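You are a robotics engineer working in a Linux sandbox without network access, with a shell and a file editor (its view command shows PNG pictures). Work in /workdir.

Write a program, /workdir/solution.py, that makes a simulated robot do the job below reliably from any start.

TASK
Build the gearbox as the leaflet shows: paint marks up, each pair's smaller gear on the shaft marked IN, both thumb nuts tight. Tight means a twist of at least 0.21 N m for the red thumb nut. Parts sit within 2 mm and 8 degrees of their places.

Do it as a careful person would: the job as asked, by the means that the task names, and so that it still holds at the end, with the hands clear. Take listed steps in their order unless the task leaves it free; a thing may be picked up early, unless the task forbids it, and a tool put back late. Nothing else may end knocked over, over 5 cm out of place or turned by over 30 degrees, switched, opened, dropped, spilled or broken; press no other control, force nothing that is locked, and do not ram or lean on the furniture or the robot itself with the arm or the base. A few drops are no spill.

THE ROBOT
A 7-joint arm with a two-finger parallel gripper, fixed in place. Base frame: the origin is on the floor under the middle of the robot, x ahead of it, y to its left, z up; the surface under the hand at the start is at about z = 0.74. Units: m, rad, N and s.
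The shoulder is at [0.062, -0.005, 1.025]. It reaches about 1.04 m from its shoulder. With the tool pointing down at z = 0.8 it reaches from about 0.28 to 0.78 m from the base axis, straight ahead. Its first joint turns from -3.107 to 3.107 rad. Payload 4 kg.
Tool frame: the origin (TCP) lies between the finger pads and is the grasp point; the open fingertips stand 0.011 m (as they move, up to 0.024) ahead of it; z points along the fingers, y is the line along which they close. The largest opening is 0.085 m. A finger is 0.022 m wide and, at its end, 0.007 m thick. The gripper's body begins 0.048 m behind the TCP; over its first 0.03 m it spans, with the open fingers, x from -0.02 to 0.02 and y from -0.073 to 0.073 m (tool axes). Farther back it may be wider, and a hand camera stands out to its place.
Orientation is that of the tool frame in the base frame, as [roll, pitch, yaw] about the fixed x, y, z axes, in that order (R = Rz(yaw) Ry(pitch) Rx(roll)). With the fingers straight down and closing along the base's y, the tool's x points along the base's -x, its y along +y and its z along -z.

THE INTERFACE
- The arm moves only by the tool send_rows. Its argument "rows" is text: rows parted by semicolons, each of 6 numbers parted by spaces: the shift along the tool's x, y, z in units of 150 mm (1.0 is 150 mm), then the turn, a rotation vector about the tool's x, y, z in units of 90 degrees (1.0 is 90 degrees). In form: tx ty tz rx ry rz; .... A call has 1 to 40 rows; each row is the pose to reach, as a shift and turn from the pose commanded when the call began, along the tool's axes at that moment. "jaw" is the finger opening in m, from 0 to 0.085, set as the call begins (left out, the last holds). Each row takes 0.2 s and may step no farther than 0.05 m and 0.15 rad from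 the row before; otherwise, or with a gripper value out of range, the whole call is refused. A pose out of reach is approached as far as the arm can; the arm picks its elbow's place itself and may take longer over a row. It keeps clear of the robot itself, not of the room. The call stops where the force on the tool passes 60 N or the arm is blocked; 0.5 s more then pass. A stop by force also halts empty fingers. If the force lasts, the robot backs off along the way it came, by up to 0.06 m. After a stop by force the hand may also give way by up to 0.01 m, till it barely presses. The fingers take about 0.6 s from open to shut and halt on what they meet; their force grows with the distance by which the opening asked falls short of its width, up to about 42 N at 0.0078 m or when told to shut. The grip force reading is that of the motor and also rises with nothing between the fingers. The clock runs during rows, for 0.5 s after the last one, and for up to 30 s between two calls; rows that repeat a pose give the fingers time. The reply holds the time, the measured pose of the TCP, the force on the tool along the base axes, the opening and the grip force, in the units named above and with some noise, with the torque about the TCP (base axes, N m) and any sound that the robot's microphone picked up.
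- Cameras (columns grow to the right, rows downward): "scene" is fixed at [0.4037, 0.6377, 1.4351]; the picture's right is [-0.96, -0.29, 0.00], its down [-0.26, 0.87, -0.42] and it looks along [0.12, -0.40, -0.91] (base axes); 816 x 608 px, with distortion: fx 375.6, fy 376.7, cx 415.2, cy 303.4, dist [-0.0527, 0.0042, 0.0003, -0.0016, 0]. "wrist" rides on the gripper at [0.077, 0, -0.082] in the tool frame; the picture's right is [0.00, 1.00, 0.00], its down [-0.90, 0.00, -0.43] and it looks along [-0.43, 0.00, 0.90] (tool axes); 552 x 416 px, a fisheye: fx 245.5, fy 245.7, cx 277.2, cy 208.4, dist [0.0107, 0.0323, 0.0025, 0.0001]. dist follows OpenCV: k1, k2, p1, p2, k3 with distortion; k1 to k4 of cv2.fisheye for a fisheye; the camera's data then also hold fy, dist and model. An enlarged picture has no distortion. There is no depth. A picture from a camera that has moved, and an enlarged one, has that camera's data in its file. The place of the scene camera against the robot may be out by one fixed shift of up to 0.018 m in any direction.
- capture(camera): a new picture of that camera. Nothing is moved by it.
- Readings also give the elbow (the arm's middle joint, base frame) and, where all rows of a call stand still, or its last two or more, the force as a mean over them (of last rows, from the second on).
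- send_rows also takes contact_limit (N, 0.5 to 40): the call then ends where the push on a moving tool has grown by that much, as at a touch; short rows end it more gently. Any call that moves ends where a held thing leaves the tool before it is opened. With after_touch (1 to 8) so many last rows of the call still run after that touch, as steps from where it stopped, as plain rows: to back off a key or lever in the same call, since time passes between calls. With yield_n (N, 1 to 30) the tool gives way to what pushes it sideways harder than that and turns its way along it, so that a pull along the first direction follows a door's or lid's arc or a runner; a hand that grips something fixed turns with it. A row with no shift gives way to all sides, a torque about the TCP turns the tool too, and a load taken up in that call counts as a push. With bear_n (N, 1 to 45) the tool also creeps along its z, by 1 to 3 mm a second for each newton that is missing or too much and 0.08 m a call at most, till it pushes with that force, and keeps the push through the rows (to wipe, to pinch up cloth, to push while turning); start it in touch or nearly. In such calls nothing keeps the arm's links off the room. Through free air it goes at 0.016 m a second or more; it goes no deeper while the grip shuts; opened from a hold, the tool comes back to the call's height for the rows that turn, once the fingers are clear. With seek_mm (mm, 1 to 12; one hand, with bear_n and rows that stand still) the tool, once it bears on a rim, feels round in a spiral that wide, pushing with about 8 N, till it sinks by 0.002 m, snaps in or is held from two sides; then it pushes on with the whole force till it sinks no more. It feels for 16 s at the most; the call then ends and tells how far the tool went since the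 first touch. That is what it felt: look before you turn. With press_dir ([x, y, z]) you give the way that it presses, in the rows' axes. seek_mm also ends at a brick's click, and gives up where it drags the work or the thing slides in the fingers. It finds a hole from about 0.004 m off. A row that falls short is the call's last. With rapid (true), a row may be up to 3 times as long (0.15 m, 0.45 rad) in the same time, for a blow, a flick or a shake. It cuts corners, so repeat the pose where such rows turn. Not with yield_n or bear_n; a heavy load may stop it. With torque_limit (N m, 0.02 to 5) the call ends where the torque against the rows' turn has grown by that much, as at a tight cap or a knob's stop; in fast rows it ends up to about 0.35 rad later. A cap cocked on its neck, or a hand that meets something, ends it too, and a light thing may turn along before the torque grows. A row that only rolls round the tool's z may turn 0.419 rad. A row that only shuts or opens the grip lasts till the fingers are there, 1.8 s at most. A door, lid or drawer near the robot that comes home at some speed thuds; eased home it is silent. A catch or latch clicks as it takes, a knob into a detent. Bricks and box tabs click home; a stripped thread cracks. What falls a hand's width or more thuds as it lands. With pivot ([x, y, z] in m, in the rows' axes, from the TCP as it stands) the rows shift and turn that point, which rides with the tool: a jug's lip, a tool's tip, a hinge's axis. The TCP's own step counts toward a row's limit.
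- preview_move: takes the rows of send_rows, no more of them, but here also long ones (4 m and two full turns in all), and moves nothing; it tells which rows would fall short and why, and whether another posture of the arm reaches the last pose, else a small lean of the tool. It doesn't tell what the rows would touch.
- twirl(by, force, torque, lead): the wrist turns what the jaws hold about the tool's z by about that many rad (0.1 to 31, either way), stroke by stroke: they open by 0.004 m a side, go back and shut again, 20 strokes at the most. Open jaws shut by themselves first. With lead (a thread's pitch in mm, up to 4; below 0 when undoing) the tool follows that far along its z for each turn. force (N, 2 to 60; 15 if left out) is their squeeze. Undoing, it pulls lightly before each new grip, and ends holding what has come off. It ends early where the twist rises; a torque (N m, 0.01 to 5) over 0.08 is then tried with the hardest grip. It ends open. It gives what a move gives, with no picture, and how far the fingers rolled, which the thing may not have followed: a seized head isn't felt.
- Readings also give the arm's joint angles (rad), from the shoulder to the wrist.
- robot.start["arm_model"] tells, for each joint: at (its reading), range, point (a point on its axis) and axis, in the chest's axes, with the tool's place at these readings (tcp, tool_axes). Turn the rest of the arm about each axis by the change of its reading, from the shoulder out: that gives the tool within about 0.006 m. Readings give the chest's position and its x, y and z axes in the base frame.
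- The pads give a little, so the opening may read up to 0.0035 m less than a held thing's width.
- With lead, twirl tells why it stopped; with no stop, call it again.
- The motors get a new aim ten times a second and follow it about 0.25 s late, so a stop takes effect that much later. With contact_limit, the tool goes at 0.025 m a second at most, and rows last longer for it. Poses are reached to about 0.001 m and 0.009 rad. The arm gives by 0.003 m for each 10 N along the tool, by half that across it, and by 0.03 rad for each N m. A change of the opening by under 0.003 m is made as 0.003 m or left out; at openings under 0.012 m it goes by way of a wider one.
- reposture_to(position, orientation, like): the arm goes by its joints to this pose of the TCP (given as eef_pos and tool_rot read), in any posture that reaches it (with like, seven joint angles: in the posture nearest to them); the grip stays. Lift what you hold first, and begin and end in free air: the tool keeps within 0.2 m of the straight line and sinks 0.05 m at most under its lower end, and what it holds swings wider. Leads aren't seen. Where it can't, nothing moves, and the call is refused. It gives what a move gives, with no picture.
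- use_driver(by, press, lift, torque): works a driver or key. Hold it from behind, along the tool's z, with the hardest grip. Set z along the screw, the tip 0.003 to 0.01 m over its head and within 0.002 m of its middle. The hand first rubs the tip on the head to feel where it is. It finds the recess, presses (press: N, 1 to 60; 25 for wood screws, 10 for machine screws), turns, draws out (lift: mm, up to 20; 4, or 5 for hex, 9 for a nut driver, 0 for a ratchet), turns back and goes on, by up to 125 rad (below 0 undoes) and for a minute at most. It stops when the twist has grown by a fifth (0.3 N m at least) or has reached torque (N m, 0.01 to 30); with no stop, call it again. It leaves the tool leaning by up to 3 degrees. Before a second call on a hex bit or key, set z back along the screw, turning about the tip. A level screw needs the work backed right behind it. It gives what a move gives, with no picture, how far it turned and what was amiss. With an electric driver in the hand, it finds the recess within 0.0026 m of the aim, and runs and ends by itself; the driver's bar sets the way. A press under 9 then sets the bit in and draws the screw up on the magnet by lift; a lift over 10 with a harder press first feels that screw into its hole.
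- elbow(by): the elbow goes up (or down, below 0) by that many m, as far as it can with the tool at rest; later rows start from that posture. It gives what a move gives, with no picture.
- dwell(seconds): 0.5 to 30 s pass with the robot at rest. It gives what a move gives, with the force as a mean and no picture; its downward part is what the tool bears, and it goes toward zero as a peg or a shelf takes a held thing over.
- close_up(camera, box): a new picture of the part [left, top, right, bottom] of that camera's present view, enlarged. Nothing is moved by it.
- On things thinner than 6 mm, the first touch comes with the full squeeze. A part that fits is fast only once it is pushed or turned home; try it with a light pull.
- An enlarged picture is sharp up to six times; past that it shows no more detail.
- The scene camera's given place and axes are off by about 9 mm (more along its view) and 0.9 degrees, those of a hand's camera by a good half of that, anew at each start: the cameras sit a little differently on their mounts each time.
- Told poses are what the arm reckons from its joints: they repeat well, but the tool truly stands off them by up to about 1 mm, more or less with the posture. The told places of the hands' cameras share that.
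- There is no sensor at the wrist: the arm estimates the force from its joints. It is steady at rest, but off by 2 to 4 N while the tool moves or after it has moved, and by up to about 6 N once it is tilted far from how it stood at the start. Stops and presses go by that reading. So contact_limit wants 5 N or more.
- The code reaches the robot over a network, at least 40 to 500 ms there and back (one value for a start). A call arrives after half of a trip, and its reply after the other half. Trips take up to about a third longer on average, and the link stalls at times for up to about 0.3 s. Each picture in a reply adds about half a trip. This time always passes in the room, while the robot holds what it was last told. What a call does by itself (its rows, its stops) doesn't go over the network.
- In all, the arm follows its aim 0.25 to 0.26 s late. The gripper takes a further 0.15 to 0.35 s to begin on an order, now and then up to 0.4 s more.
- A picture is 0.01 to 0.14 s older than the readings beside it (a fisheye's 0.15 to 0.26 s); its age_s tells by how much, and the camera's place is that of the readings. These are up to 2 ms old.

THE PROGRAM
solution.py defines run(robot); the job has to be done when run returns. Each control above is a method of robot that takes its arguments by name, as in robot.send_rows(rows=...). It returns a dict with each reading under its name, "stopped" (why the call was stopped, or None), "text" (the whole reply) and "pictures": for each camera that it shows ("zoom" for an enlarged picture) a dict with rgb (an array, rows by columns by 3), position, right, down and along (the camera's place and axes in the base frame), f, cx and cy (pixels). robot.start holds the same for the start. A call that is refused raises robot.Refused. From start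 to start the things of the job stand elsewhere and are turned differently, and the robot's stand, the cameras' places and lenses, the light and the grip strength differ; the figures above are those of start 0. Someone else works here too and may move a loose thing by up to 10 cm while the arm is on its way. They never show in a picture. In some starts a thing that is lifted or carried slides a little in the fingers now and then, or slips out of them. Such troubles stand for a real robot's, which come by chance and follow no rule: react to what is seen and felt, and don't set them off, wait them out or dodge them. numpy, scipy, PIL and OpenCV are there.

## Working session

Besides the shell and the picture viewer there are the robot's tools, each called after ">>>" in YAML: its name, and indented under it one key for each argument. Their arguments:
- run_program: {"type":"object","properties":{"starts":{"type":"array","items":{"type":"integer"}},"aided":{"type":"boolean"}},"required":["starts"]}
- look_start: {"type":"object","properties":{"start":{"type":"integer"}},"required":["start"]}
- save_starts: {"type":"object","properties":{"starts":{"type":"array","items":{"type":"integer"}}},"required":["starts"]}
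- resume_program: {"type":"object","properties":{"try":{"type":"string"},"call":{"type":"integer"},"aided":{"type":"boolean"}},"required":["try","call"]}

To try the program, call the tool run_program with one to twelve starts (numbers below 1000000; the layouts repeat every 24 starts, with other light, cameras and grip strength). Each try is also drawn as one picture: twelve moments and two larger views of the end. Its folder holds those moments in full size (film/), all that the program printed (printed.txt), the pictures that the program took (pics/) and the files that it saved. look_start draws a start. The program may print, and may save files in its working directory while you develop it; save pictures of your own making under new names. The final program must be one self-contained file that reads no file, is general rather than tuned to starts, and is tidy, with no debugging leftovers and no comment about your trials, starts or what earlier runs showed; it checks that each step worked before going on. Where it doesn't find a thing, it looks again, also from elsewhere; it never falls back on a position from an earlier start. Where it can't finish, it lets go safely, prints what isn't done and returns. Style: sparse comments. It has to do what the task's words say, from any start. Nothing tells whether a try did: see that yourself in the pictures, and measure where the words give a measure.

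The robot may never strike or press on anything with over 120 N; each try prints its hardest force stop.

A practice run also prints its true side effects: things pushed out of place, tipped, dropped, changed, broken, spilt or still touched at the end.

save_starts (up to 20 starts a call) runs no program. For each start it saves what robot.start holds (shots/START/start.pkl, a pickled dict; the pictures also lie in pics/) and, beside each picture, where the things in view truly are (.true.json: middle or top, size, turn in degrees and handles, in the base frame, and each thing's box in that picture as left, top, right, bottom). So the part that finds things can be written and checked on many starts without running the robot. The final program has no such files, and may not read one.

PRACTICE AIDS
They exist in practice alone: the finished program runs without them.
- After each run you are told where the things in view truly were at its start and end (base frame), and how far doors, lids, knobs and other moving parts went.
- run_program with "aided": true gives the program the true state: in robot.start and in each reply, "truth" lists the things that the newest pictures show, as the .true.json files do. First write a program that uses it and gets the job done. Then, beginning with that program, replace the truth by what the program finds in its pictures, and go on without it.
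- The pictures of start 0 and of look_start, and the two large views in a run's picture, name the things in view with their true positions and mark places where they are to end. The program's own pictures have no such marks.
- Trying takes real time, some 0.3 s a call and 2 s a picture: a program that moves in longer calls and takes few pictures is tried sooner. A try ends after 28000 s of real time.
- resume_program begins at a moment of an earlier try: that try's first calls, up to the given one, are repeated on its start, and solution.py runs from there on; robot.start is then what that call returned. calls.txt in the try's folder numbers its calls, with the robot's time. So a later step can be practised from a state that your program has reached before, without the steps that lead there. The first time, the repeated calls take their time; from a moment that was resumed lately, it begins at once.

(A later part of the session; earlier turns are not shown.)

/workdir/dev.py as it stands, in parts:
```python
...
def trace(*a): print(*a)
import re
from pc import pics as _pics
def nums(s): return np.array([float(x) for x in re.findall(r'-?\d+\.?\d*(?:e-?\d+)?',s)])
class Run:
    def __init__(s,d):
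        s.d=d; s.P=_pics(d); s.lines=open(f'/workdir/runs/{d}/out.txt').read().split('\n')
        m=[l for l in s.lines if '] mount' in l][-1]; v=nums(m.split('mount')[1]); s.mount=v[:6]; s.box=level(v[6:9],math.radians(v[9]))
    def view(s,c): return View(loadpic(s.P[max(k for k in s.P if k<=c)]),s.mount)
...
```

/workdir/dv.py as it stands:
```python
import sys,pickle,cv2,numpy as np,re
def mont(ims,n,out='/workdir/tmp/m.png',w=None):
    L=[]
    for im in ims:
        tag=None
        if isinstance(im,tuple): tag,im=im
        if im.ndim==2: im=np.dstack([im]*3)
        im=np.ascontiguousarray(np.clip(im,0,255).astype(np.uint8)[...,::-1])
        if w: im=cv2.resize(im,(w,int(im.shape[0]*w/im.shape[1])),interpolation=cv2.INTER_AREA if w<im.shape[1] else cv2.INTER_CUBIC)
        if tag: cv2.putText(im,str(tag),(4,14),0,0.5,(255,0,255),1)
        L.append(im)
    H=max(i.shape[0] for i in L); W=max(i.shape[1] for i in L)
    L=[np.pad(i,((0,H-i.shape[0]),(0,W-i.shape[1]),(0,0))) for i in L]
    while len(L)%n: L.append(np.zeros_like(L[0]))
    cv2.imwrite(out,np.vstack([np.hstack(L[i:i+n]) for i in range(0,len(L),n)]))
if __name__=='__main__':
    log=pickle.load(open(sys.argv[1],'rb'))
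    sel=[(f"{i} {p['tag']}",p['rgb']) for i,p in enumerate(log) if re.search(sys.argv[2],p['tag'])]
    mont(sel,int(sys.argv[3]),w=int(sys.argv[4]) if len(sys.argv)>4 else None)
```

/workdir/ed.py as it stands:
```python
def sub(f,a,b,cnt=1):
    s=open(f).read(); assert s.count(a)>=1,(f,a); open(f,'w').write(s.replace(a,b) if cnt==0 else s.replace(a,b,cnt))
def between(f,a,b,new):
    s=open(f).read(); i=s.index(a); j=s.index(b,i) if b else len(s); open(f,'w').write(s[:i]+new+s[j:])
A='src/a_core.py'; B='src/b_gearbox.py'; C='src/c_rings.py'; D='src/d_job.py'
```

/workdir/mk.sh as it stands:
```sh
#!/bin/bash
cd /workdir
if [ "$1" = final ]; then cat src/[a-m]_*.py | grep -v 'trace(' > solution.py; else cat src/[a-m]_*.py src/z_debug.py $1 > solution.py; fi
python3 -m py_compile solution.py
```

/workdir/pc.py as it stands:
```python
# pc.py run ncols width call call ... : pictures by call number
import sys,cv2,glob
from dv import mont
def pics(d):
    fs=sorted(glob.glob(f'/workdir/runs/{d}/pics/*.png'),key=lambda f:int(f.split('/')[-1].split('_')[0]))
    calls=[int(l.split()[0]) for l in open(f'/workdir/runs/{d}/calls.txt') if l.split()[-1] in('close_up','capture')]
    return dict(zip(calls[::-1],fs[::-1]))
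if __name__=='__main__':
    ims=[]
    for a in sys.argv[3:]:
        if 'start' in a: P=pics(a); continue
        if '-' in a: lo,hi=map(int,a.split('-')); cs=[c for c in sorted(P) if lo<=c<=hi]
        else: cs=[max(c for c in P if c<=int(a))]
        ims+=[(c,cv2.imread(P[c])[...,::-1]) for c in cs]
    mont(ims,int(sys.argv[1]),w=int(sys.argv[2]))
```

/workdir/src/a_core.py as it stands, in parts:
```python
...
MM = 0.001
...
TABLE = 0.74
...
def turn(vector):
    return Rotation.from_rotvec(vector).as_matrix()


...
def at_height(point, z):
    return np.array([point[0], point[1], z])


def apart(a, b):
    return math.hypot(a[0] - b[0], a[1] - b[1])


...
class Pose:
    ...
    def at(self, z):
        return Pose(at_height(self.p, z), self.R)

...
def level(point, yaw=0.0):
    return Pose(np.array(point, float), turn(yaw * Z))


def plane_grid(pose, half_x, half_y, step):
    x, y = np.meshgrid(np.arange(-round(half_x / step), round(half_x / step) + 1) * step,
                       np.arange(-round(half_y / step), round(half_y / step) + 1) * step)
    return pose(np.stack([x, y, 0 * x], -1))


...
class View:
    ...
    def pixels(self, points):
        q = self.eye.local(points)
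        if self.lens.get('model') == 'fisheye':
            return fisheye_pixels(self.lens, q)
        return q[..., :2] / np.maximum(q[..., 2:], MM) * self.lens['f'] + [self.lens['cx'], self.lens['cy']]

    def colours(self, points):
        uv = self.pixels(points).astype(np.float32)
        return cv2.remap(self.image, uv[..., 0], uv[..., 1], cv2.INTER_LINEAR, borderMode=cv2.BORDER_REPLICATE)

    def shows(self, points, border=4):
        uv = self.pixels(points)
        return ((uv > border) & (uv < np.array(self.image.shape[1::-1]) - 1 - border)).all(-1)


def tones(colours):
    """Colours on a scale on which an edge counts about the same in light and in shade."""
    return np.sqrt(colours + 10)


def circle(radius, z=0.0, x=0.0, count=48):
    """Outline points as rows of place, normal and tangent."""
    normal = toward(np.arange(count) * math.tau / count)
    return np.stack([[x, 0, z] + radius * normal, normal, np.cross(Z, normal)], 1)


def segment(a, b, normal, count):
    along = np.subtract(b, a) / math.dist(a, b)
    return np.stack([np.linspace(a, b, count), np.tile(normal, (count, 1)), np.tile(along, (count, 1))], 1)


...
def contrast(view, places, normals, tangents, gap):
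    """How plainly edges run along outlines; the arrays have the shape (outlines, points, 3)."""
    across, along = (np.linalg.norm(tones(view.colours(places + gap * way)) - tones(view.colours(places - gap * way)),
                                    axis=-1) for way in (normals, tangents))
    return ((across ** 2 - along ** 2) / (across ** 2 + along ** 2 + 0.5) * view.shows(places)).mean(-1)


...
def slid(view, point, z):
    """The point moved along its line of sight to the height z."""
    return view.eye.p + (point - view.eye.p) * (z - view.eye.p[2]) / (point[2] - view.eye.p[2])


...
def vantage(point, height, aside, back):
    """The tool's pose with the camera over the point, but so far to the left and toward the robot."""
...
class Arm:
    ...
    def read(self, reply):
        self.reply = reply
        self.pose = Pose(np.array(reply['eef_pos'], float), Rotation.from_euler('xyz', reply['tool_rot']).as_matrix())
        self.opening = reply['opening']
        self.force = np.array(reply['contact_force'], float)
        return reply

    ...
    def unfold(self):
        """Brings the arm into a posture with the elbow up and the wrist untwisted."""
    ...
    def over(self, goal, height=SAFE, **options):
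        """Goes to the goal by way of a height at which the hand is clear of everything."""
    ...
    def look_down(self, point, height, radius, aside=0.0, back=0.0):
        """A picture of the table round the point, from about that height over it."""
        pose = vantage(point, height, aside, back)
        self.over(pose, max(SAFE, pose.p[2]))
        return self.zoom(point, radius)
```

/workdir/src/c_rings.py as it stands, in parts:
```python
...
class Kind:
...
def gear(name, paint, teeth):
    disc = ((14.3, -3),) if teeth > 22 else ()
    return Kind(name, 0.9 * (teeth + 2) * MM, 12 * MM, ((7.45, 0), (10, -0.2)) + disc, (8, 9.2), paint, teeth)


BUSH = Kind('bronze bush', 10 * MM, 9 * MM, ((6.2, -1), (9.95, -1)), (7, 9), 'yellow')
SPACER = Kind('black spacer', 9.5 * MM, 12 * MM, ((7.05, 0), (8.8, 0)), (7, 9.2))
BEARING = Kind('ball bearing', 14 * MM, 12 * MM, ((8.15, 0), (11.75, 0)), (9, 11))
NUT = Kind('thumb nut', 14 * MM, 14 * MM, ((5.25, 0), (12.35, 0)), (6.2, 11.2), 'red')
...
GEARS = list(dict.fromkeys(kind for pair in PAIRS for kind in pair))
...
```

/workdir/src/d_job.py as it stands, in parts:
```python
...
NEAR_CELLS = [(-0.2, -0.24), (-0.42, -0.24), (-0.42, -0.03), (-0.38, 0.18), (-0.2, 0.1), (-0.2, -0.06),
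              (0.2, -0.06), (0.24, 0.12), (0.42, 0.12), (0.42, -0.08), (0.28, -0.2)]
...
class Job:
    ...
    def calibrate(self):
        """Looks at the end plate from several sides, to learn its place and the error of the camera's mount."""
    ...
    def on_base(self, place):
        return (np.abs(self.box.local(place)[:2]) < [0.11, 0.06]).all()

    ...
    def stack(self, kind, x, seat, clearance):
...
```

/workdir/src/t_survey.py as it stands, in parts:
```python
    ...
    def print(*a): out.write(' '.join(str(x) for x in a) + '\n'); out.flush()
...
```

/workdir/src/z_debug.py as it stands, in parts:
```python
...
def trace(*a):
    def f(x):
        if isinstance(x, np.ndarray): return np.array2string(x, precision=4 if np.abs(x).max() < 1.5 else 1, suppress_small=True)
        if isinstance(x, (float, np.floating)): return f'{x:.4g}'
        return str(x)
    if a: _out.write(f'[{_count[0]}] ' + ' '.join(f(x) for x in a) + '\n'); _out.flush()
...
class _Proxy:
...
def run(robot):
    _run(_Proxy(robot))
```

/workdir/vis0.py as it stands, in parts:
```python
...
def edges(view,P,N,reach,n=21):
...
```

View /workdir/tmp/m.png

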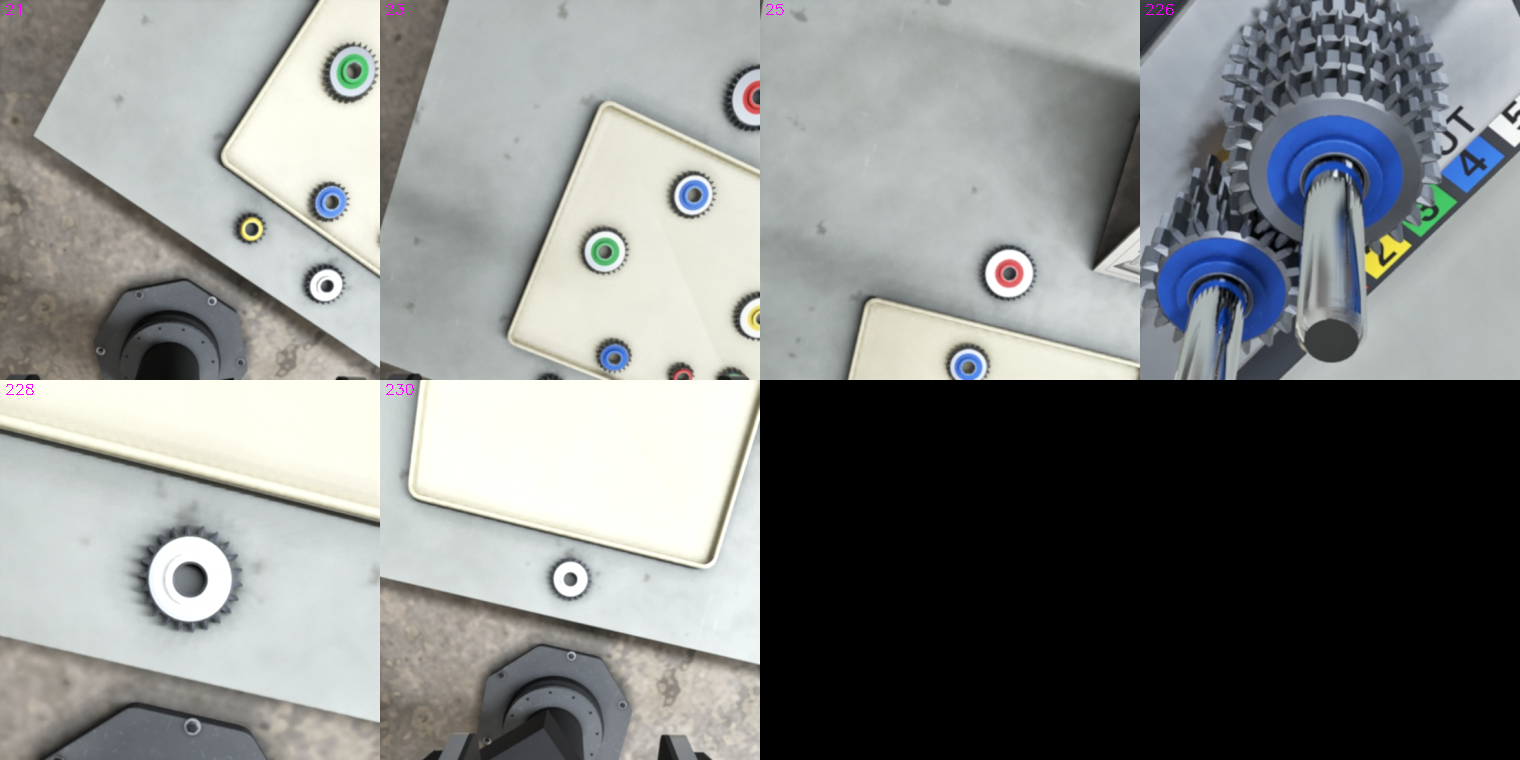

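```bash
cd /workdir; cat > d7.py <<'EOF'
from dev import *
import collections
K={k.name:k for k in GEARS+[BUSH,SPACER,BEARING,NUT]}
def picks(runs):
    for d in runs:
        r=Run(d); last=None
        for l in r.lines:
            m=re.match(r'\[(\d+)\] grasp ([a-z ]+) \[(.*?)\]',l)
            if m: last=(int(m[1]),K[m[2]])
            m=re.match(r'\[(\d+)\]  fit \[(.*?)\] \[.*?\] (.*)',l)
            if m and last and float(m[3])>.4: yield d,last[1],level(nums(m[2])),r.view(last[0]),r.view(int(m[1]))
RUNS=['017_start1','017_start2','017_start5','017_start12','018_start25','018_start26','018_start28','018_start30','022_start8','022_start9','022_start11','025_start28']
if __name__=='__main__':
    R=collections.defaultdict(list)
    rs=np.arange(4.5,28,.1)
    for d,k,pose,a,b in picks(RUNS):
        for tag,v in (('top',a),('near',b)):
            o=np.array([circle(r*MM,(0 if r<10.3 or not k.teeth else -3)*MM) for r in rs])
            R[k.name,tag].append(contrast(v,pose(o[:,:,0]),o[:,:,1],o[:,:,2],.4*MM))
    for key in sorted(R):
        V=np.array(R[key]); m=np.median(V,0); lo=maximum_filter(V,(1,5)).min(0)
        pk=[i for i in range(len(rs)) if m[i]==m[max(0,i-6):i+7].max() and m[i]>.3]
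        print(key,len(V),' '.join(f'{rs[i]:.1f}:{m[i]:.2f}/{lo[i]:.2f}' for i in pk))
EOF
python3 d7.py
```

```text
('ball bearing', 'near') 10 6.2:0.81/0.59 8.3:0.90/0.85 11.5:0.89/0.74 12.9:0.83/0.66 14.1:0.84/0.82
('ball bearing', 'top') 10 6.7:0.85/0.81 11.6:0.93/0.70 13.5:0.88/0.73
('black spacer', 'near') 10 5.8:0.52/0.28 6.9:0.62/0.48 9.0:0.77/0.59
('black spacer', 'top') 10 4.8:0.43/0.01 7.0:0.99/0.94 8.7:0.99/0.92 9.5:0.99/0.92
('bronze bush', 'near') 24 7.2:0.85/0.64 9.0:0.88/0.82
('bronze bush', 'top') 24 7.0:0.97/0.91 9.4:0.95/0.94
('large blue gear', 'near') 9 7.4:0.95/0.94 9.8:0.56/0.55 14.5:0.95/0.94 18.3:0.76/0.68
('large blue gear', 'top') 9 6.9:0.98/0.96 9.7:0.86/0.76 14.4:0.98/0.96 18.3:0.98/0.97 22.4:0.47/0.20
('large green gear', 'near') 9 7.5:0.95/0.93 9.7:0.59/0.53 14.6:0.98/0.95 20.2:0.89/0.64
('large green gear', 'top') 9 4.7:0.32/0.31 6.9:0.97/0.93 7.7:0.95/0.91 9.7:0.87/0.72 14.5:0.98/0.94 20.2:0.98/0.93 24.2:0.33/0.29 25.0:0.34/0.30
('large red gear', 'near') 10 7.6:0.97/0.96 9.6:0.61/0.51 14.5:0.97/0.97 23.7:0.85/0.67
('large red gear', 'top') 10 6.9:0.97/0.92 7.7:0.97/0.94 9.6:0.86/0.74 10.7:0.71/0.55 14.5:0.98/0.97 23.7:0.98/0.96 27.9:0.32/0.16
('large yellow gear', 'near') 10 7.3:0.96/0.94 10.2:0.63/0.56 14.5:0.97/0.95 21.9:0.76/0.58
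('large yellow gear', 'top') 10 4.9:0.34/0.33 7.0:0.98/0.97 9.6:0.80/0.76 10.8:0.57/0.51 14.5:0.97/0.96 21.8:0.98/0.97 25.4:0.45/0.38
('small blue gear', 'near') 9 6.2:0.69/0.39 7.6:0.95/0.94 10.2:0.66/0.56 14.4:0.94/0.92
('small blue gear', 'top') 9 4.7:0.34/0.29 7.0:0.98/0.92 9.7:0.85/0.69 14.9:0.96/0.93 19.5:0.38/0.28
('small green gear', 'near') 9 7.5:0.93/0.91 10.3:0.60/0.44 12.9:0.91/0.90
('small green gear', 'top') 9 6.8:0.96/0.93 9.7:0.88/0.76 13.0:0.90/0.86 17.1:0.52/0.42
('small red gear', 'near') 12 7.6:0.97/0.95 9.8:0.87/0.77
('small red gear', 'top') 12 4.7:0.35/0.32 6.9:0.97/0.92 7.7:0.97/0.87 9.8:0.93/0.73 14.2:0.47/0.36
('small yellow gear', 'near') 10 7.5:0.97/0.95 9.7:0.84/0.75 11.3:0.92/0.86
('small yellow gear', 'top') 10 4.6:0.33/0.30 7.3:0.97/0.95 11.2:0.92/0.86 15.8:0.42/0.32
('thumb nut', 'near') 10 5.3:0.74/0.66 12.1:0.81/0.64 13.2:0.54/0.42
('thumb nut', 'top') 10 5.2:0.98/0.94 12.2:0.98/0.95 13.5:0.87/0.77
('white gear', 'near') 27 7.2:0.97/0.43 9.7:0.54/0.42 11.4:0.46/0.27 14.6:0.82/0.24 16.5:0.74/0.16
('white gear', 'top') 27 4.9:0.32/0.10 7.1:0.98/0.76 9.8:0.65/0.29 11.3:0.44/0.27 14.7:0.37/0.08 16.5:0.98/0.35 21.3:0.40/0.06
```

```bash
cd /workdir
cat > src/t_x.py <<'EOF'

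def _run(robot):
    job = Job(robot); arm = job.arm
    arm.unfold(); job.calibrate()
    T = {}
    for x, y in NEAR_CELLS + [(0, -0.1)]:
        arm.over(vantage(job.box([x, y, 0]), 0.4, 0, 0), 1.0)
        for t in robot.capture(camera='wrist').get('truth', []):
            T[t['name'], round(t['centre'][0], 2), round(t['centre'][1], 2)] = t
    rng = np.random.default_rng(1)
    for t in T.values():
        c = np.array(t['centre'])
        if ('gear' in t['name'].split() or 'bush' in t['name'] or 'spacer' in t['name'] or 'nut' in t['name'] or 'ball' in t['name']) and (t['tilt'] > 3 or job.on_base(c)):
            point = at_height(c + rng.uniform(-0.06, 0.06, 3), TABLE + 0.015)
            for aside, back in ((0, 0), (0.14, 0.06), (-0.14, 0.06)):
                arm.look_down(point, 0.3, 0.11, aside, back)
            trace('SET', t['name'], '|', c, t['tilt'], point)
EOF
./mk.sh src/t_x.py
```

```text
(no output)
```

>>> resume_program:
  try: "021_start5"
  call: 305
  aided: true

```text
start 5: the program ran to its end; ended at 719 s after 89 calls; force stops 0; side effects: none; picture: runs/026_start5/film.png
truly, at the start (base frame, m): gearbox end plate middle [0.597, 0.352, 0.806], turned -52.0 degrees; bronze bush middle [0.633, 0.103, 0.748], turned -45.0 degrees; bronze bush middle [0.679, 0.149, 0.748], turned -45.0 degrees; small red marked gear middle [0.262, 0.446, 0.75], turned -10.0 degrees; large red marked gear middle [0.341, 0.624, 0.75], turned -45.0 degrees; small yellow marked gear middle [0.148, 0.461, 0.746], turned 148.0 degrees; large yellow marked gear middle [0.41, 0.439, 0.75], turned -45.0 degrees; small green marked gear middle [0.36, 0.375, 0.75], turned -45.0 degrees; large green marked gear middle [0.246, 0.557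, 0.75], turned 84.0 degrees; small blue marked gear middle [0.249, 0.375, 0.746], turned 53.0 degrees; large blue marked gear middle [0.463, 0.631, 0.746], turned 75.0 degrees; white marked gear middle [0.346, 0.502, 0.75], turned -45.0 degrees; white marked gear middle [0.468, 0.497, 0.75], turned -45.0 degrees; black spacer middle [0.675, 0.06, 0.75], turned -45.0 degrees; black spacer middle [0.91, -0.035, 0.746], turned -110.0 degrees; bearing plate middle [0.806, 0.149, 0.758], turned -45.0 degrees
truly, at the end (base frame, m): gearbox end plate middle [0.597, 0.352, 0.806], turned -52.0 degrees; bronze bush middle [0.551, 0.379, 0.768], turned -81.0 degrees; bronze bush middle [0.687, 0.172, 0.753], turned 74.0 degrees; small red marked gear middle [0.253, 0.452, 0.75], turned -34.0 degrees; large red marked gear middle [0.341, 0.624, 0.75], turned -45.0 degrees; small yellow marked gear middle [0.57, 0.331, 0.77], turned -40.0 degrees; large yellow marked gear middle [0.391, 0.415, 0.75], turned -133.0 degrees; small green marked gear middle [0.325, 0.382, 0.762], turned 177.0 degrees; large green marked gear middle [0.246, 0.557, 0.75], turned 84.0 degrees; small blue marked gear middle [0.249, 0.375, 0.746], turned 53.0 degrees; large blue marked gear middle [0.558, 0.287, 0.754], turned -25.0 degrees; white marked gear middle [0.328, 0.484, 0.75], turned -114.0 degrees; white marked gear middle [0.468, 0.497, 0.75], turned -45.0 degrees; black spacer middle [0.687, 0.046, 0.75], turned -57.0 degrees; black spacer middle [0.656, 0.334, 0.77], turned -175.0 degrees; bearing plate middle [0.806, 0.149, 0.758], turned -45.0 degrees
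```

>>> resume_program:
  try: "021_start0"
  call: 294
  aided: true

```text
start 0: the program ran to its end; ended at 614 s after 77 calls; force stops 0; side effects: none; picture: runs/027_start0/film.png
truly, at the start (base frame, m): gearbox end plate middle [0.544, 0.297, 0.806], turned -50.0 degrees; bronze bush middle [0.597, 0.067, 0.748], turned -45.0 degrees; bronze bush middle [0.706, 0.032, 0.748], turned -135.0 degrees; small red marked gear middle [0.239, 0.319, 0.746], turned 107.0 degrees; large red marked gear middle [0.317, 0.598, 0.75], turned -127.0 degrees; small yellow marked gear middle [0.107, 0.508, 0.746], turned 72.0 degrees; large yellow marked gear middle [0.375, 0.403, 0.75], turned -45.0 degrees; small green marked gear middle [0.325, 0.34, 0.75], turned -45.0 degrees; large green marked gear middle [0.249, 0.522, 0.75], turned 8.0 degrees; small blue marked gear middle [0.273, 0.385, 0.75], turned 123.0 degrees; large blue marked gear middle [0.384, 0.634, 0.746], turned -139.0 degrees; white marked gear middle [0.311, 0.467, 0.75], turned -45.0 degrees; white marked gear middle [0.502, 0.506, 0.746], turned -30.0 degrees; black spacer middle [0.64, 0.025, 0.75], turned -45.0 degrees; black spacer middle [0.782, -0.028, 0.75], turned 149.0 degrees; bearing plate middle [0.776, 0.13, 0.758], turned -44.0 degrees
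truly, at the end (base frame, m): gearbox end plate middle [0.544, 0.297, 0.806], turned -50.0 degrees; bronze bush middle [0.496, 0.322, 0.768], turned -90.0 degrees; bronze bush middle [0.714, 0.053, 0.748], turned -67.0 degrees; small red marked gear middle [0.239, 0.319, 0.746], turned 107.0 degrees; large red marked gear middle [0.317, 0.598, 0.75], turned -127.0 degrees; small yellow marked gear middle [0.517, 0.273, 0.77], turned -130.0 degrees; large yellow marked gear middle [0.38, 0.405, 0.75], turned -66.0 degrees; small green marked gear middle [0.321, 0.342, 0.75], turned -42.0 degrees; large green marked gear middle [0.249, 0.522, 0.75], turned 8.0 degrees; small blue marked gear middle [0.271, 0.389, 0.75], turned 112.0 degrees; large blue marked gear middle [0.513, 0.217, 0.753], turned 97.0 degrees; white marked gear middle [0.29, 0.445, 0.75], turned -131.0 degrees; white marked gear middle [0.502, 0.506, 0.746], turned -30.0 degrees; black spacer middle [0.603, 0.281, 0.77], turned -73.0 degrees; black spacer middle [0.78, -0.036, 0.753], turned -64.0 degrees; bearing plate middle [0.776, 0.13, 0.758], turned -44.0 degrees
```

```bash
cd /workdir; grep -h SET runs/026_start5/out.txt runs/027_start0/out.txt; python3 pc.py 9 200 026_start5 40-100 027_start0 40-100
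```

```text
[47] SET bronze bush | [0.551 0.379 0.768] 0 [0.5524 0.4331 0.755 ]
[53] SET bronze bush | [0.687 0.172 0.753] 90 [0.7408 0.1494 0.755 ]
[59] SET small yellow marked gear | [0.57  0.331 0.77 ] 0 [0.6093 0.3201 0.755 ]
[65] SET large yellow marked gear | [0.391 0.415 0.75 ] 180 [0.3343 0.4454 0.755 ]
[71] SET small green marked gear | [0.325 0.382 0.762] 90 [0.3046 0.4166 0.755 ]
[77] SET large blue marked gear | [0.558 0.287 0.754] 22 [0.5524 0.2431 0.755 ]
[83] SET white marked gear | [0.328 0.484 0.75 ] 180 [0.2924 0.4555 0.755 ]
[89] SET black spacer | [0.656 0.334 0.77 ] 0 [0.6296 0.3322 0.755 ]
[47] SET bronze bush | [0.496 0.322 0.768] 0 [0.4974 0.3761 0.755 ]
[53] SET small yellow marked gear | [0.517 0.273 0.77 ] 0 [0.5708 0.2504 0.755 ]
[59] SET large blue marked gear | [0.513 0.217 0.753] 19 [0.5523 0.2061 0.755 ]
[65] SET white marked gear | [0.29  0.445 0.75 ] 180 [0.2333 0.4754 0.755 ]
[71] SET black spacer | [0.603 0.281 0.77 ] 0 [0.5826 0.3156 0.755 ]
[77] SET black spacer | [ 0.78  -0.036  0.753] 90 [ 0.7744 -0.0799  0.755 ]Traceback (most recent call last):
  File "/workdir/pc.py", line 15, in <module>
    mont(ims,int(sys.argv[1]),w=int(sys.argv[2]))
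    ~~~~^^^^^^^^^^^^^^^^^^^^^^^^^^^^^^^^^^^^^^^^^
  File "/workdir/dv.py", line 12, in mont
    H=max(i.shape[0] for i in L); W=max(i.shape[1] for i in L)
ValueError: max() iterable argument is empty
```

View /workdir/tmp/m.png

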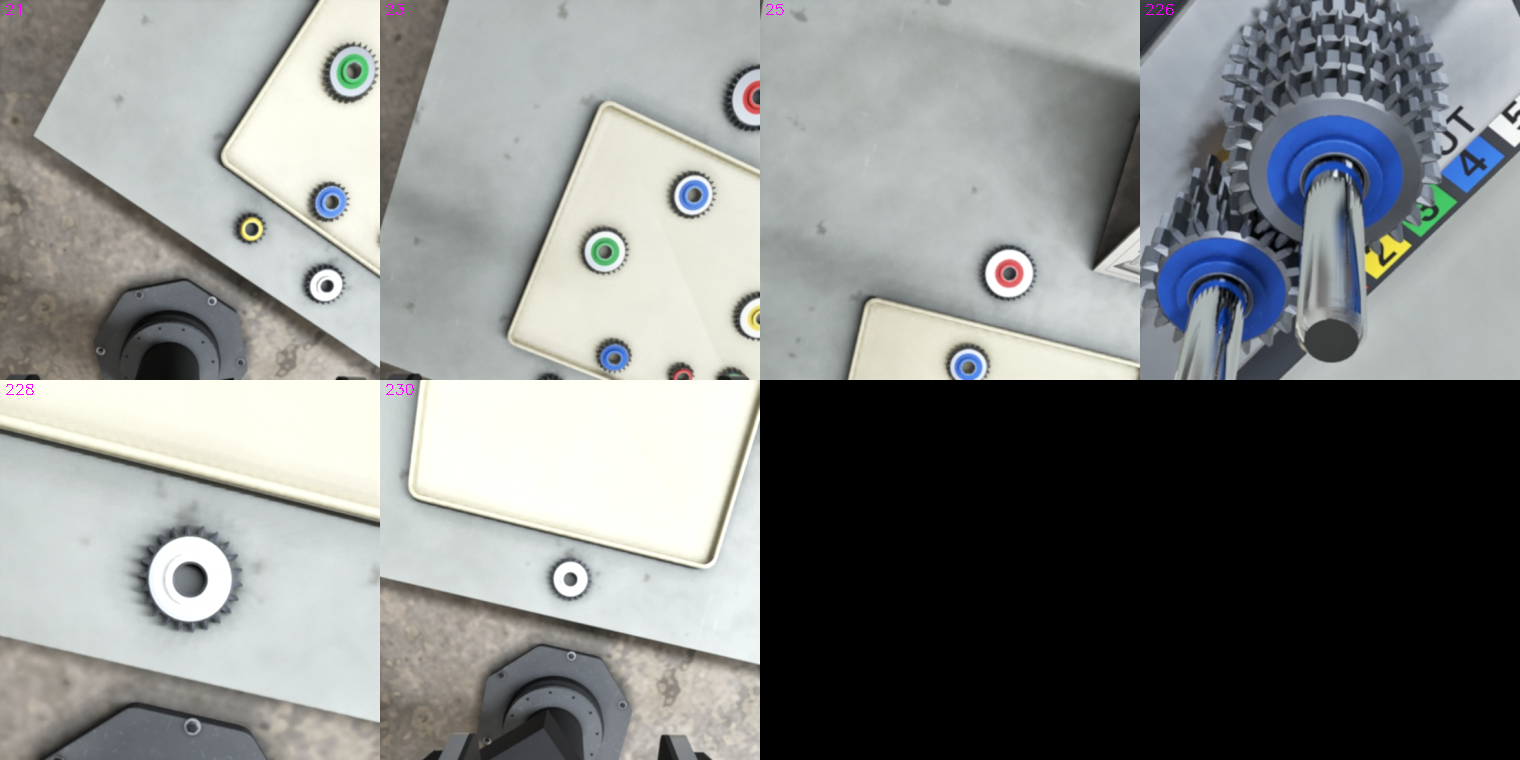

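```bash
cd /workdir; tail -2 runs/026_start5/calls.txt; python3 - <<'EOF'
from ed import *
sub('pc.py',"    return dict(zip(calls[::-1],fs[::-1]))","""    import re
    last=int(open(f'/workdir/runs/{d}/calls.txt').read().strip().split('\\n')[-1].split()[0])
    off=last-int(re.findall(r'^\\[(\\d+)\\]',open(f'/workdir/runs/{d}/out.txt').read(),re.M)[-1])
    off=off if off>12 else 0
    return {c-off:f for c,f in zip(calls[::-1],fs[::-1]) if c>off}""")
sub('src/z_debug.py',"    _run(_Proxy(robot))","    _run(_Proxy(robot))\n    trace('END')")
EOF
python3 pc.py 9 200 026_start5 43-100 027_start0 43-100
```

```text
393 718.2 s send_rows
394 718.4 s close_up
```

View /workdir/tmp/m.png

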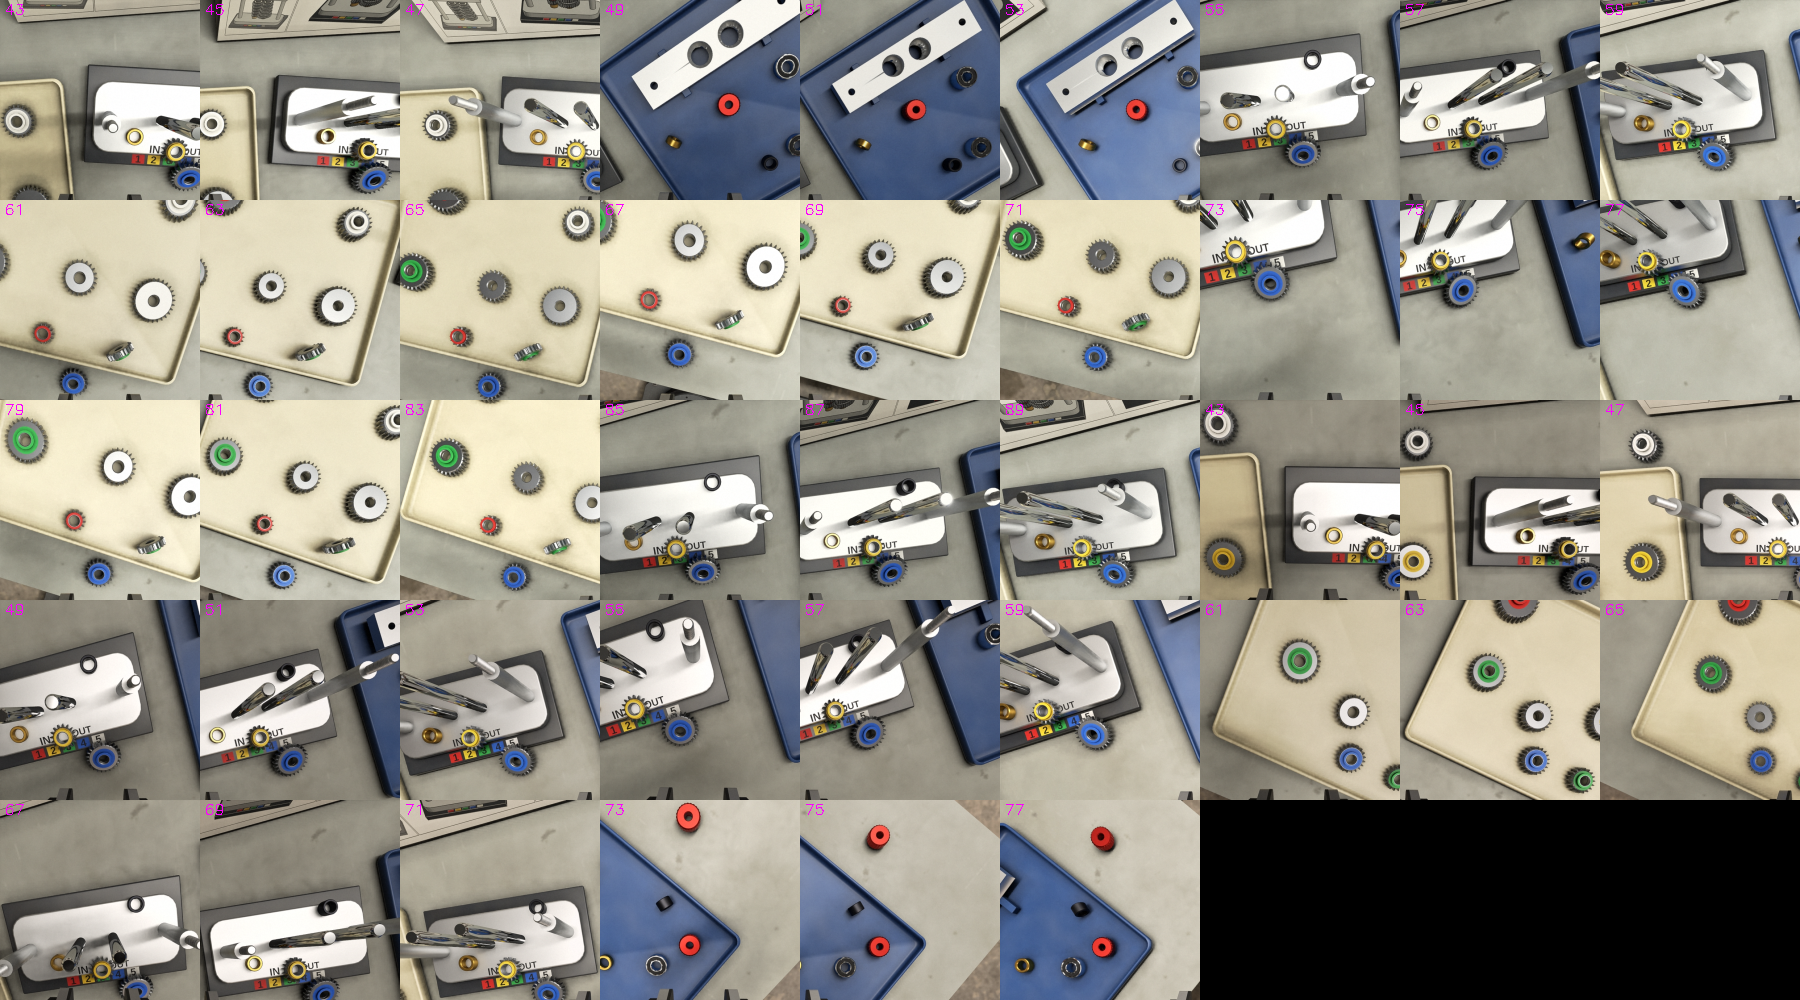

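```bash
cd /workdir; cat > /tmp/e.py <<'EOF'
from ed import *
between(C,"def gear(name","BUSH = Kind",'''def gear(name, paint, teeth):
    discs = [(radius, -3) for radius in (14.4, 0.9 * teeth - 3.3) if 11 < radius and (radius != 14.4 or teeth > 22)]
    return Kind(name, 0.9 * (teeth + 2) * MM, 12 * MM, ((7.3, 0), (10, -0.2), *discs), (8, 9.2), paint, teeth)


''')
EOF
PYTHONPATH=. python3 /tmp/e.py
cat > src/c_strays.py <<'EOF'


# ---------------------------------------------------------------- parts that have fallen, in any pose
# Such a pose is a row of the part's middle and of the unit vector out of its top face.

def silhouette(kind, side):
    """The outline round the part's middle, seen from +x and +z; side 1 has the top face toward +z, -1 the other."""
    half = kind.height / 2
    rim, hub = (0.9 * kind.teeth * MM, 3 * MM) if kind.teeth else (kind.radius, 0)
    near, far = (half - hub, -half) if side > 0 else (half, hub - half)
    circles = kind.circles if side > 0 or not kind.teeth else ((6.7, 0), (0.9 * kind.teeth - 3.3, 0))
    back = circle(rim, far, count=32)
    return np.concatenate([circle(r * MM, half + z * MM, count=24) for r, z in circles]
                          + [circle(rim, near, count=24), back[back[:, 1, 0] > 0.1]]
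                          + [segment([0, s * kind.radius, 0.7 * far], [0, s * kind.radius, 0.7 * near], s * Y, 4) for s in (-1, 1)])


def edge_field(image, blur):
    """The way of the edges at each pixel, as a vector of twice their angle that is long where they are plain."""
    image = cv2.GaussianBlur(tones(image), (0, 0), blur)
    field = ((cv2.Sobel(image, -1, 1, 0) + 1j * cv2.Sobel(image, -1, 0, 1)) ** 2).sum(2)
    field /= np.abs(field) + 10 / blur
    return np.dstack([field.real, field.imag])


def doubled(along):
    """What edge_field holds on a plain edge that runs along these vectors."""
    way = -(along[..., 0] + 1j * along[..., 1]) ** 2
    way /= np.abs(way) + 1e-12
    return np.stack([way.real, way.imag], -1)


def unit(vectors):
    return vectors / np.maximum(np.linalg.norm(vectors, axis=-1, keepdims=True), 1e-9)


def agreement(view, field, kind, poses):
    """For each pose, how well the part's outline lies on the picture's edges."""
    sight = view.eye.p - poses[:, :3]
    sides = np.where((sight * poses[:, 3:]).sum(1) > 0, 1, -1)
    z = poses[:, 3:] * sides[:, None]
    y = unit(np.cross(z, sight))
    axes, scores = np.stack([np.cross(y, z), y, z], 1), np.zeros(len(poses))
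    for side in set(sides):
        outline, these = silhouette(kind, side), sides == side
        places = poses[these, None, :3] + outline[:, 0] @ axes[these]
        uv = view.pixels(places)
        ways = doubled(view.pixels(places + 0.1 * MM * outline[:, 2] @ axes[these]) - uv)
        scores[these] = (cv2.remap(field, uv.astype(np.float32), None, cv2.INTER_LINEAR) * ways).sum(2).mean(1)
    return scores


def proposals(view, kind, centre, half):
    """Poses that fit this one picture, the best first; their distance from the camera is only a guess."""
    step, reach = (kind.radius + 8 * MM) / 24, 22
    grid = plane_grid(level(centre), half, half, step / 2)
    field = edge_field(view.colours(grid), 1.5)[::2, ::2].copy()
    best, normals = np.zeros(field.shape[:2]), np.zeros((*field.shape[:2], 3))
    for tilt in np.linspace(0, math.pi / 2, 7):
        count = max(1, round(24 * math.sin(tilt)))
        for spin, side in product(np.arange(count) * math.tau / count, (1, -1) if kind.teeth else (1,)):
            axes, outline = turn(spin * Z) @ turn(-tilt * Y), silhouette(kind, side)
            column, row = np.round((outline[:, 0] @ axes.T)[:, :2] / step).astype(int).T + reach
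            kernel = np.zeros((2 * reach + 1, 2 * reach + 1, 2))
            np.add.at(kernel, (row, column), doubled(outline[:, 2] @ axes.T) / len(outline))
            score = sum(cv2.filter2D(field[..., k], -1, kernel[..., k]) for k in (0, 1))
            normals[score > best] = side * axes[:, 2]
            best = np.maximum(best, score)
    peaks = (best == maximum_filter(best, 15)) & (best > 0.2) & view.shows(grid[::2, ::2])
    order = np.argsort(-best[peaks])
    places = grid[::2, ::2][peaks][order]
    to_sight = Rotation.from_rotvec(np.cross(Z, unit(view.eye.p - places)))
    return np.c_[places, to_sight.apply(normals[peaks][order])], best[peaks][order]


def polish(views, fields, kind, poses, spread):
    """The best of the poses, bettered by ever smaller random changes, and its score in each picture."""
    random = np.random.default_rng(0)
    for shrink in 0.7 ** np.arange(5):
        scores = np.array([agreement(view, field, kind, poses) for view, field in zip(views, fields)])
        best = np.argsort(-scores.mean(0))[:8]
        winner = poses[best[0]], scores[:, best[0]]
        changes = random.normal(size=(160, 6)) * np.repeat([spread * shrink, spread * shrink / kind.radius], 3)
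        poses = np.r_[poses[best], np.tile(poses[best], (20, 1)) + changes]
        poses[:, 3:] = unit(poses[:, 3:])
    return winner


def find_fallen(views, kind, centre, half, excluded):
    """The likeliest poses of such a part near the centre, however it lies, with their scores."""
    coarse, fine = ([edge_field(view.image, blur * view.lens['f'] / math.dist(view.eye.p, centre)) for view in views]
                    for blur in (kind.radius / 40 + 0.4 * MM, 0.35 * MM))
    found = []
    for view in views[:1]:
        guesses, first = proposals(view, kind, centre, half)
        for guess, score in [(guess, s) for guess, s in zip(guesses, first) if not excluded(guess[:3])][:10]:
            places = [slid(view, guess[:3], z) for z in TABLE + np.arange(4, 48, 2) * MM]
            sight = unit(view.eye.p - guess[:3])
            mirrored = 2 * (guess[3:] @ sight) * sight - guess[3:]
            poses = np.array([[*place, *normal] for place in places for normal in (guess[3:], mirrored, Z, -Z)])
            pose, _ = polish(views, coarse, kind, poses, kind.radius / 10)
            pose, scores = polish(views, fine, kind, np.array([pose, pose * [1, 1, 1, -1, -1, -1]]), kind.radius / 15)
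            found.append((scores.mean(), pose, scores, score))
    return sorted(found, key=lambda item: -item[0])
EOF
cat > d8.py <<'EOF'
from dev import *
import time
K={k.name:k for k in GEARS+[BUSH,SPACER,BEARING,NUT]}
def sets(runs):
    for d in runs:
        r=Run(d)
        for l in r.lines:
            m=re.match(r'\[(\d+)\] SET (.*) \| (.*)',l)
            if m:
                v=nums(m[3]); c=int(m[1]); yield d,c,K[m[2].replace(' marked','')],v[:3],v[3],v[4:7],[r.view(k) for k in (c-4,c-2,c)],r
if __name__=='__main__':
  for d,c,k,p,tilt,point,views,r in sets(sys.argv[1:]):
    t=time.time(); F=find_fallen(views,k,point,0.11,lambda p:False); t=time.time()-t
    good=[f for f in F if apart(f[1],p)<.006]; bad=[f for f in F if apart(f[1],p)>.012]
    s=lambda f:f'{f[0]:.2f} {np.round(f[2],2)} p{f[3]:.2f} d{np.round((f[1][:3]-p)/MM).astype(int)} t{math.degrees(math.acos(f[1][5])):.0f}'
    print(c,k.name,tilt,'|',s(good[0]) if good else None,'| X',s(bad[0]) if bad else None,f'{t:.1f}s')
EOF
python3 d8.py 026_start5 027_start0
```

```text
Traceback (most recent call last):
  File "/workdir/d8.py", line 13, in <module>
    t=time.time(); F=find_fallen(views,k,point,0.11,lambda p:False); t=time.time()-t
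                     ~~~~~~~~~~~^^^^^^^^^^^^^^^^^^^^^^^^^^^^^^^^^^^
  File "/workdir/src/c_strays.py", line 102, in find_fallen
    pose, scores = polish(views, fine, kind, np.array([pose, pose * [1, 1, 1, -1, -1, -1]]), kind.radius / 15)
                   ~~~~~~^^^^^^^^^^^^^^^^^^^^^^^^^^^^^^^^^^^^^^^^^^^^^^^^^^^^^^^^^^^^^^^^^^^^^^^^^^^^^^^^^^^^^
  File "/workdir/src/c_strays.py", line 84, in polish
    poses = np.r_[poses[best], np.tile(poses[best], (20, 1)) + changes]
                               ~~~~~~~~~~~~~~~~~~~~~~~~~~~~~~^~~~~~~~~
ValueError: operands could not be broadcast together with shapes (40,6) (160,6) 
```

```bash
cd /workdir; sed -i 's/np.tile(poses\[best\], (20, 1)) + changes/poses[np.resize(best, 160)] + changes/' src/c_strays.py; python3 d8.py 026_start5 027_start0
```

```text
47 bronze bush 0.0 | 0.85 [0.92 0.72 0.91] p0.89 d[ 0 -1  1] t3 | X 0.59 [0.25 0.82 0.71] p0.71 d[ 56 142 -23] t64 1.8s
53 bronze bush 90.0 | None | X 0.52 [0.54 0.47 0.56] p0.70 d[ 114 -111    5] t169 1.8s
59 small yellow gear 0.0 | None | X 0.57 [0.59 0.56 0.57] p0.72 d[-14 -46 -16] t170 2.6s
65 large yellow gear 180.0 | 0.56 [0.6  0.57 0.51] p0.80 d[0 0 1] t178 | X 0.48 [0.67 0.3  0.46] p0.69 d[-78 -55   3] t75 1.4s
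71 small green gear 90.0 | None | X 0.49 [0.57 0.43 0.46] p0.72 d[-78 -10 -18] t19 1.6s
77 large blue gear 22.0 | 0.47 [0.53 0.48 0.39] p0.71 d[-1 -2 -3] t6 | X 0.51 [0.45 0.72 0.36] p0.67 d[26 -5 30] t107 1.4s
83 white gear 180.0 | 0.46 [0.57 0.44 0.37] p0.78 d[-1 -1 -1] t168 | X 0.54 [0.67 0.3  0.66] p0.66 d[ -31 -110   -4] t79 1.5s
89 black spacer 0.0 | 0.69 [0.86 0.81 0.4 ] p0.74 d[ 0 -1  1] t3 | X 0.65 [0.73 0.58 0.64] p0.76 d[-88  -3   0] t166 1.8s
47 bronze bush 0.0 | 0.85 [0.92 0.76 0.88] p0.89 d[-1 -1  1] t178 | X 0.48 [0.72 0.39 0.32] p0.65 d[-17  -8  -8] t79 1.8s
53 small yellow gear 0.0 | None | X 0.58 [0.61 0.52 0.59] p0.72 d[ -7 -56 -18] t170 2.7s
59 large blue gear 19.0 | None | X 0.51 [0.72 0.68 0.15] p0.65 d[45  6 -9] t92 1.5s
65 white gear 180.0 | 0.55 [0.55 0.54 0.55] p0.72 d[-1 -1  0] t178 | X 0.53 [0.68 0.22 0.68] p0.66 d[-73 -61   1] t74 1.4s
71 black spacer 0.0 | 0.77 [0.87 0.84 0.61] p0.80 d[-1 -1  1] t178 | X 0.69 [0.78 0.77 0.53] p0.74 d[-87  -9   3] t15 1.9s
77 black spacer 90.0 | 0.74 [0.77 0.85 0.61] p0.65 d[-1 -1 -1] t92 | X 0.47 [0.58 0.36 0.47] p0.73 d[-79  25  -7] t42 1.9s
```

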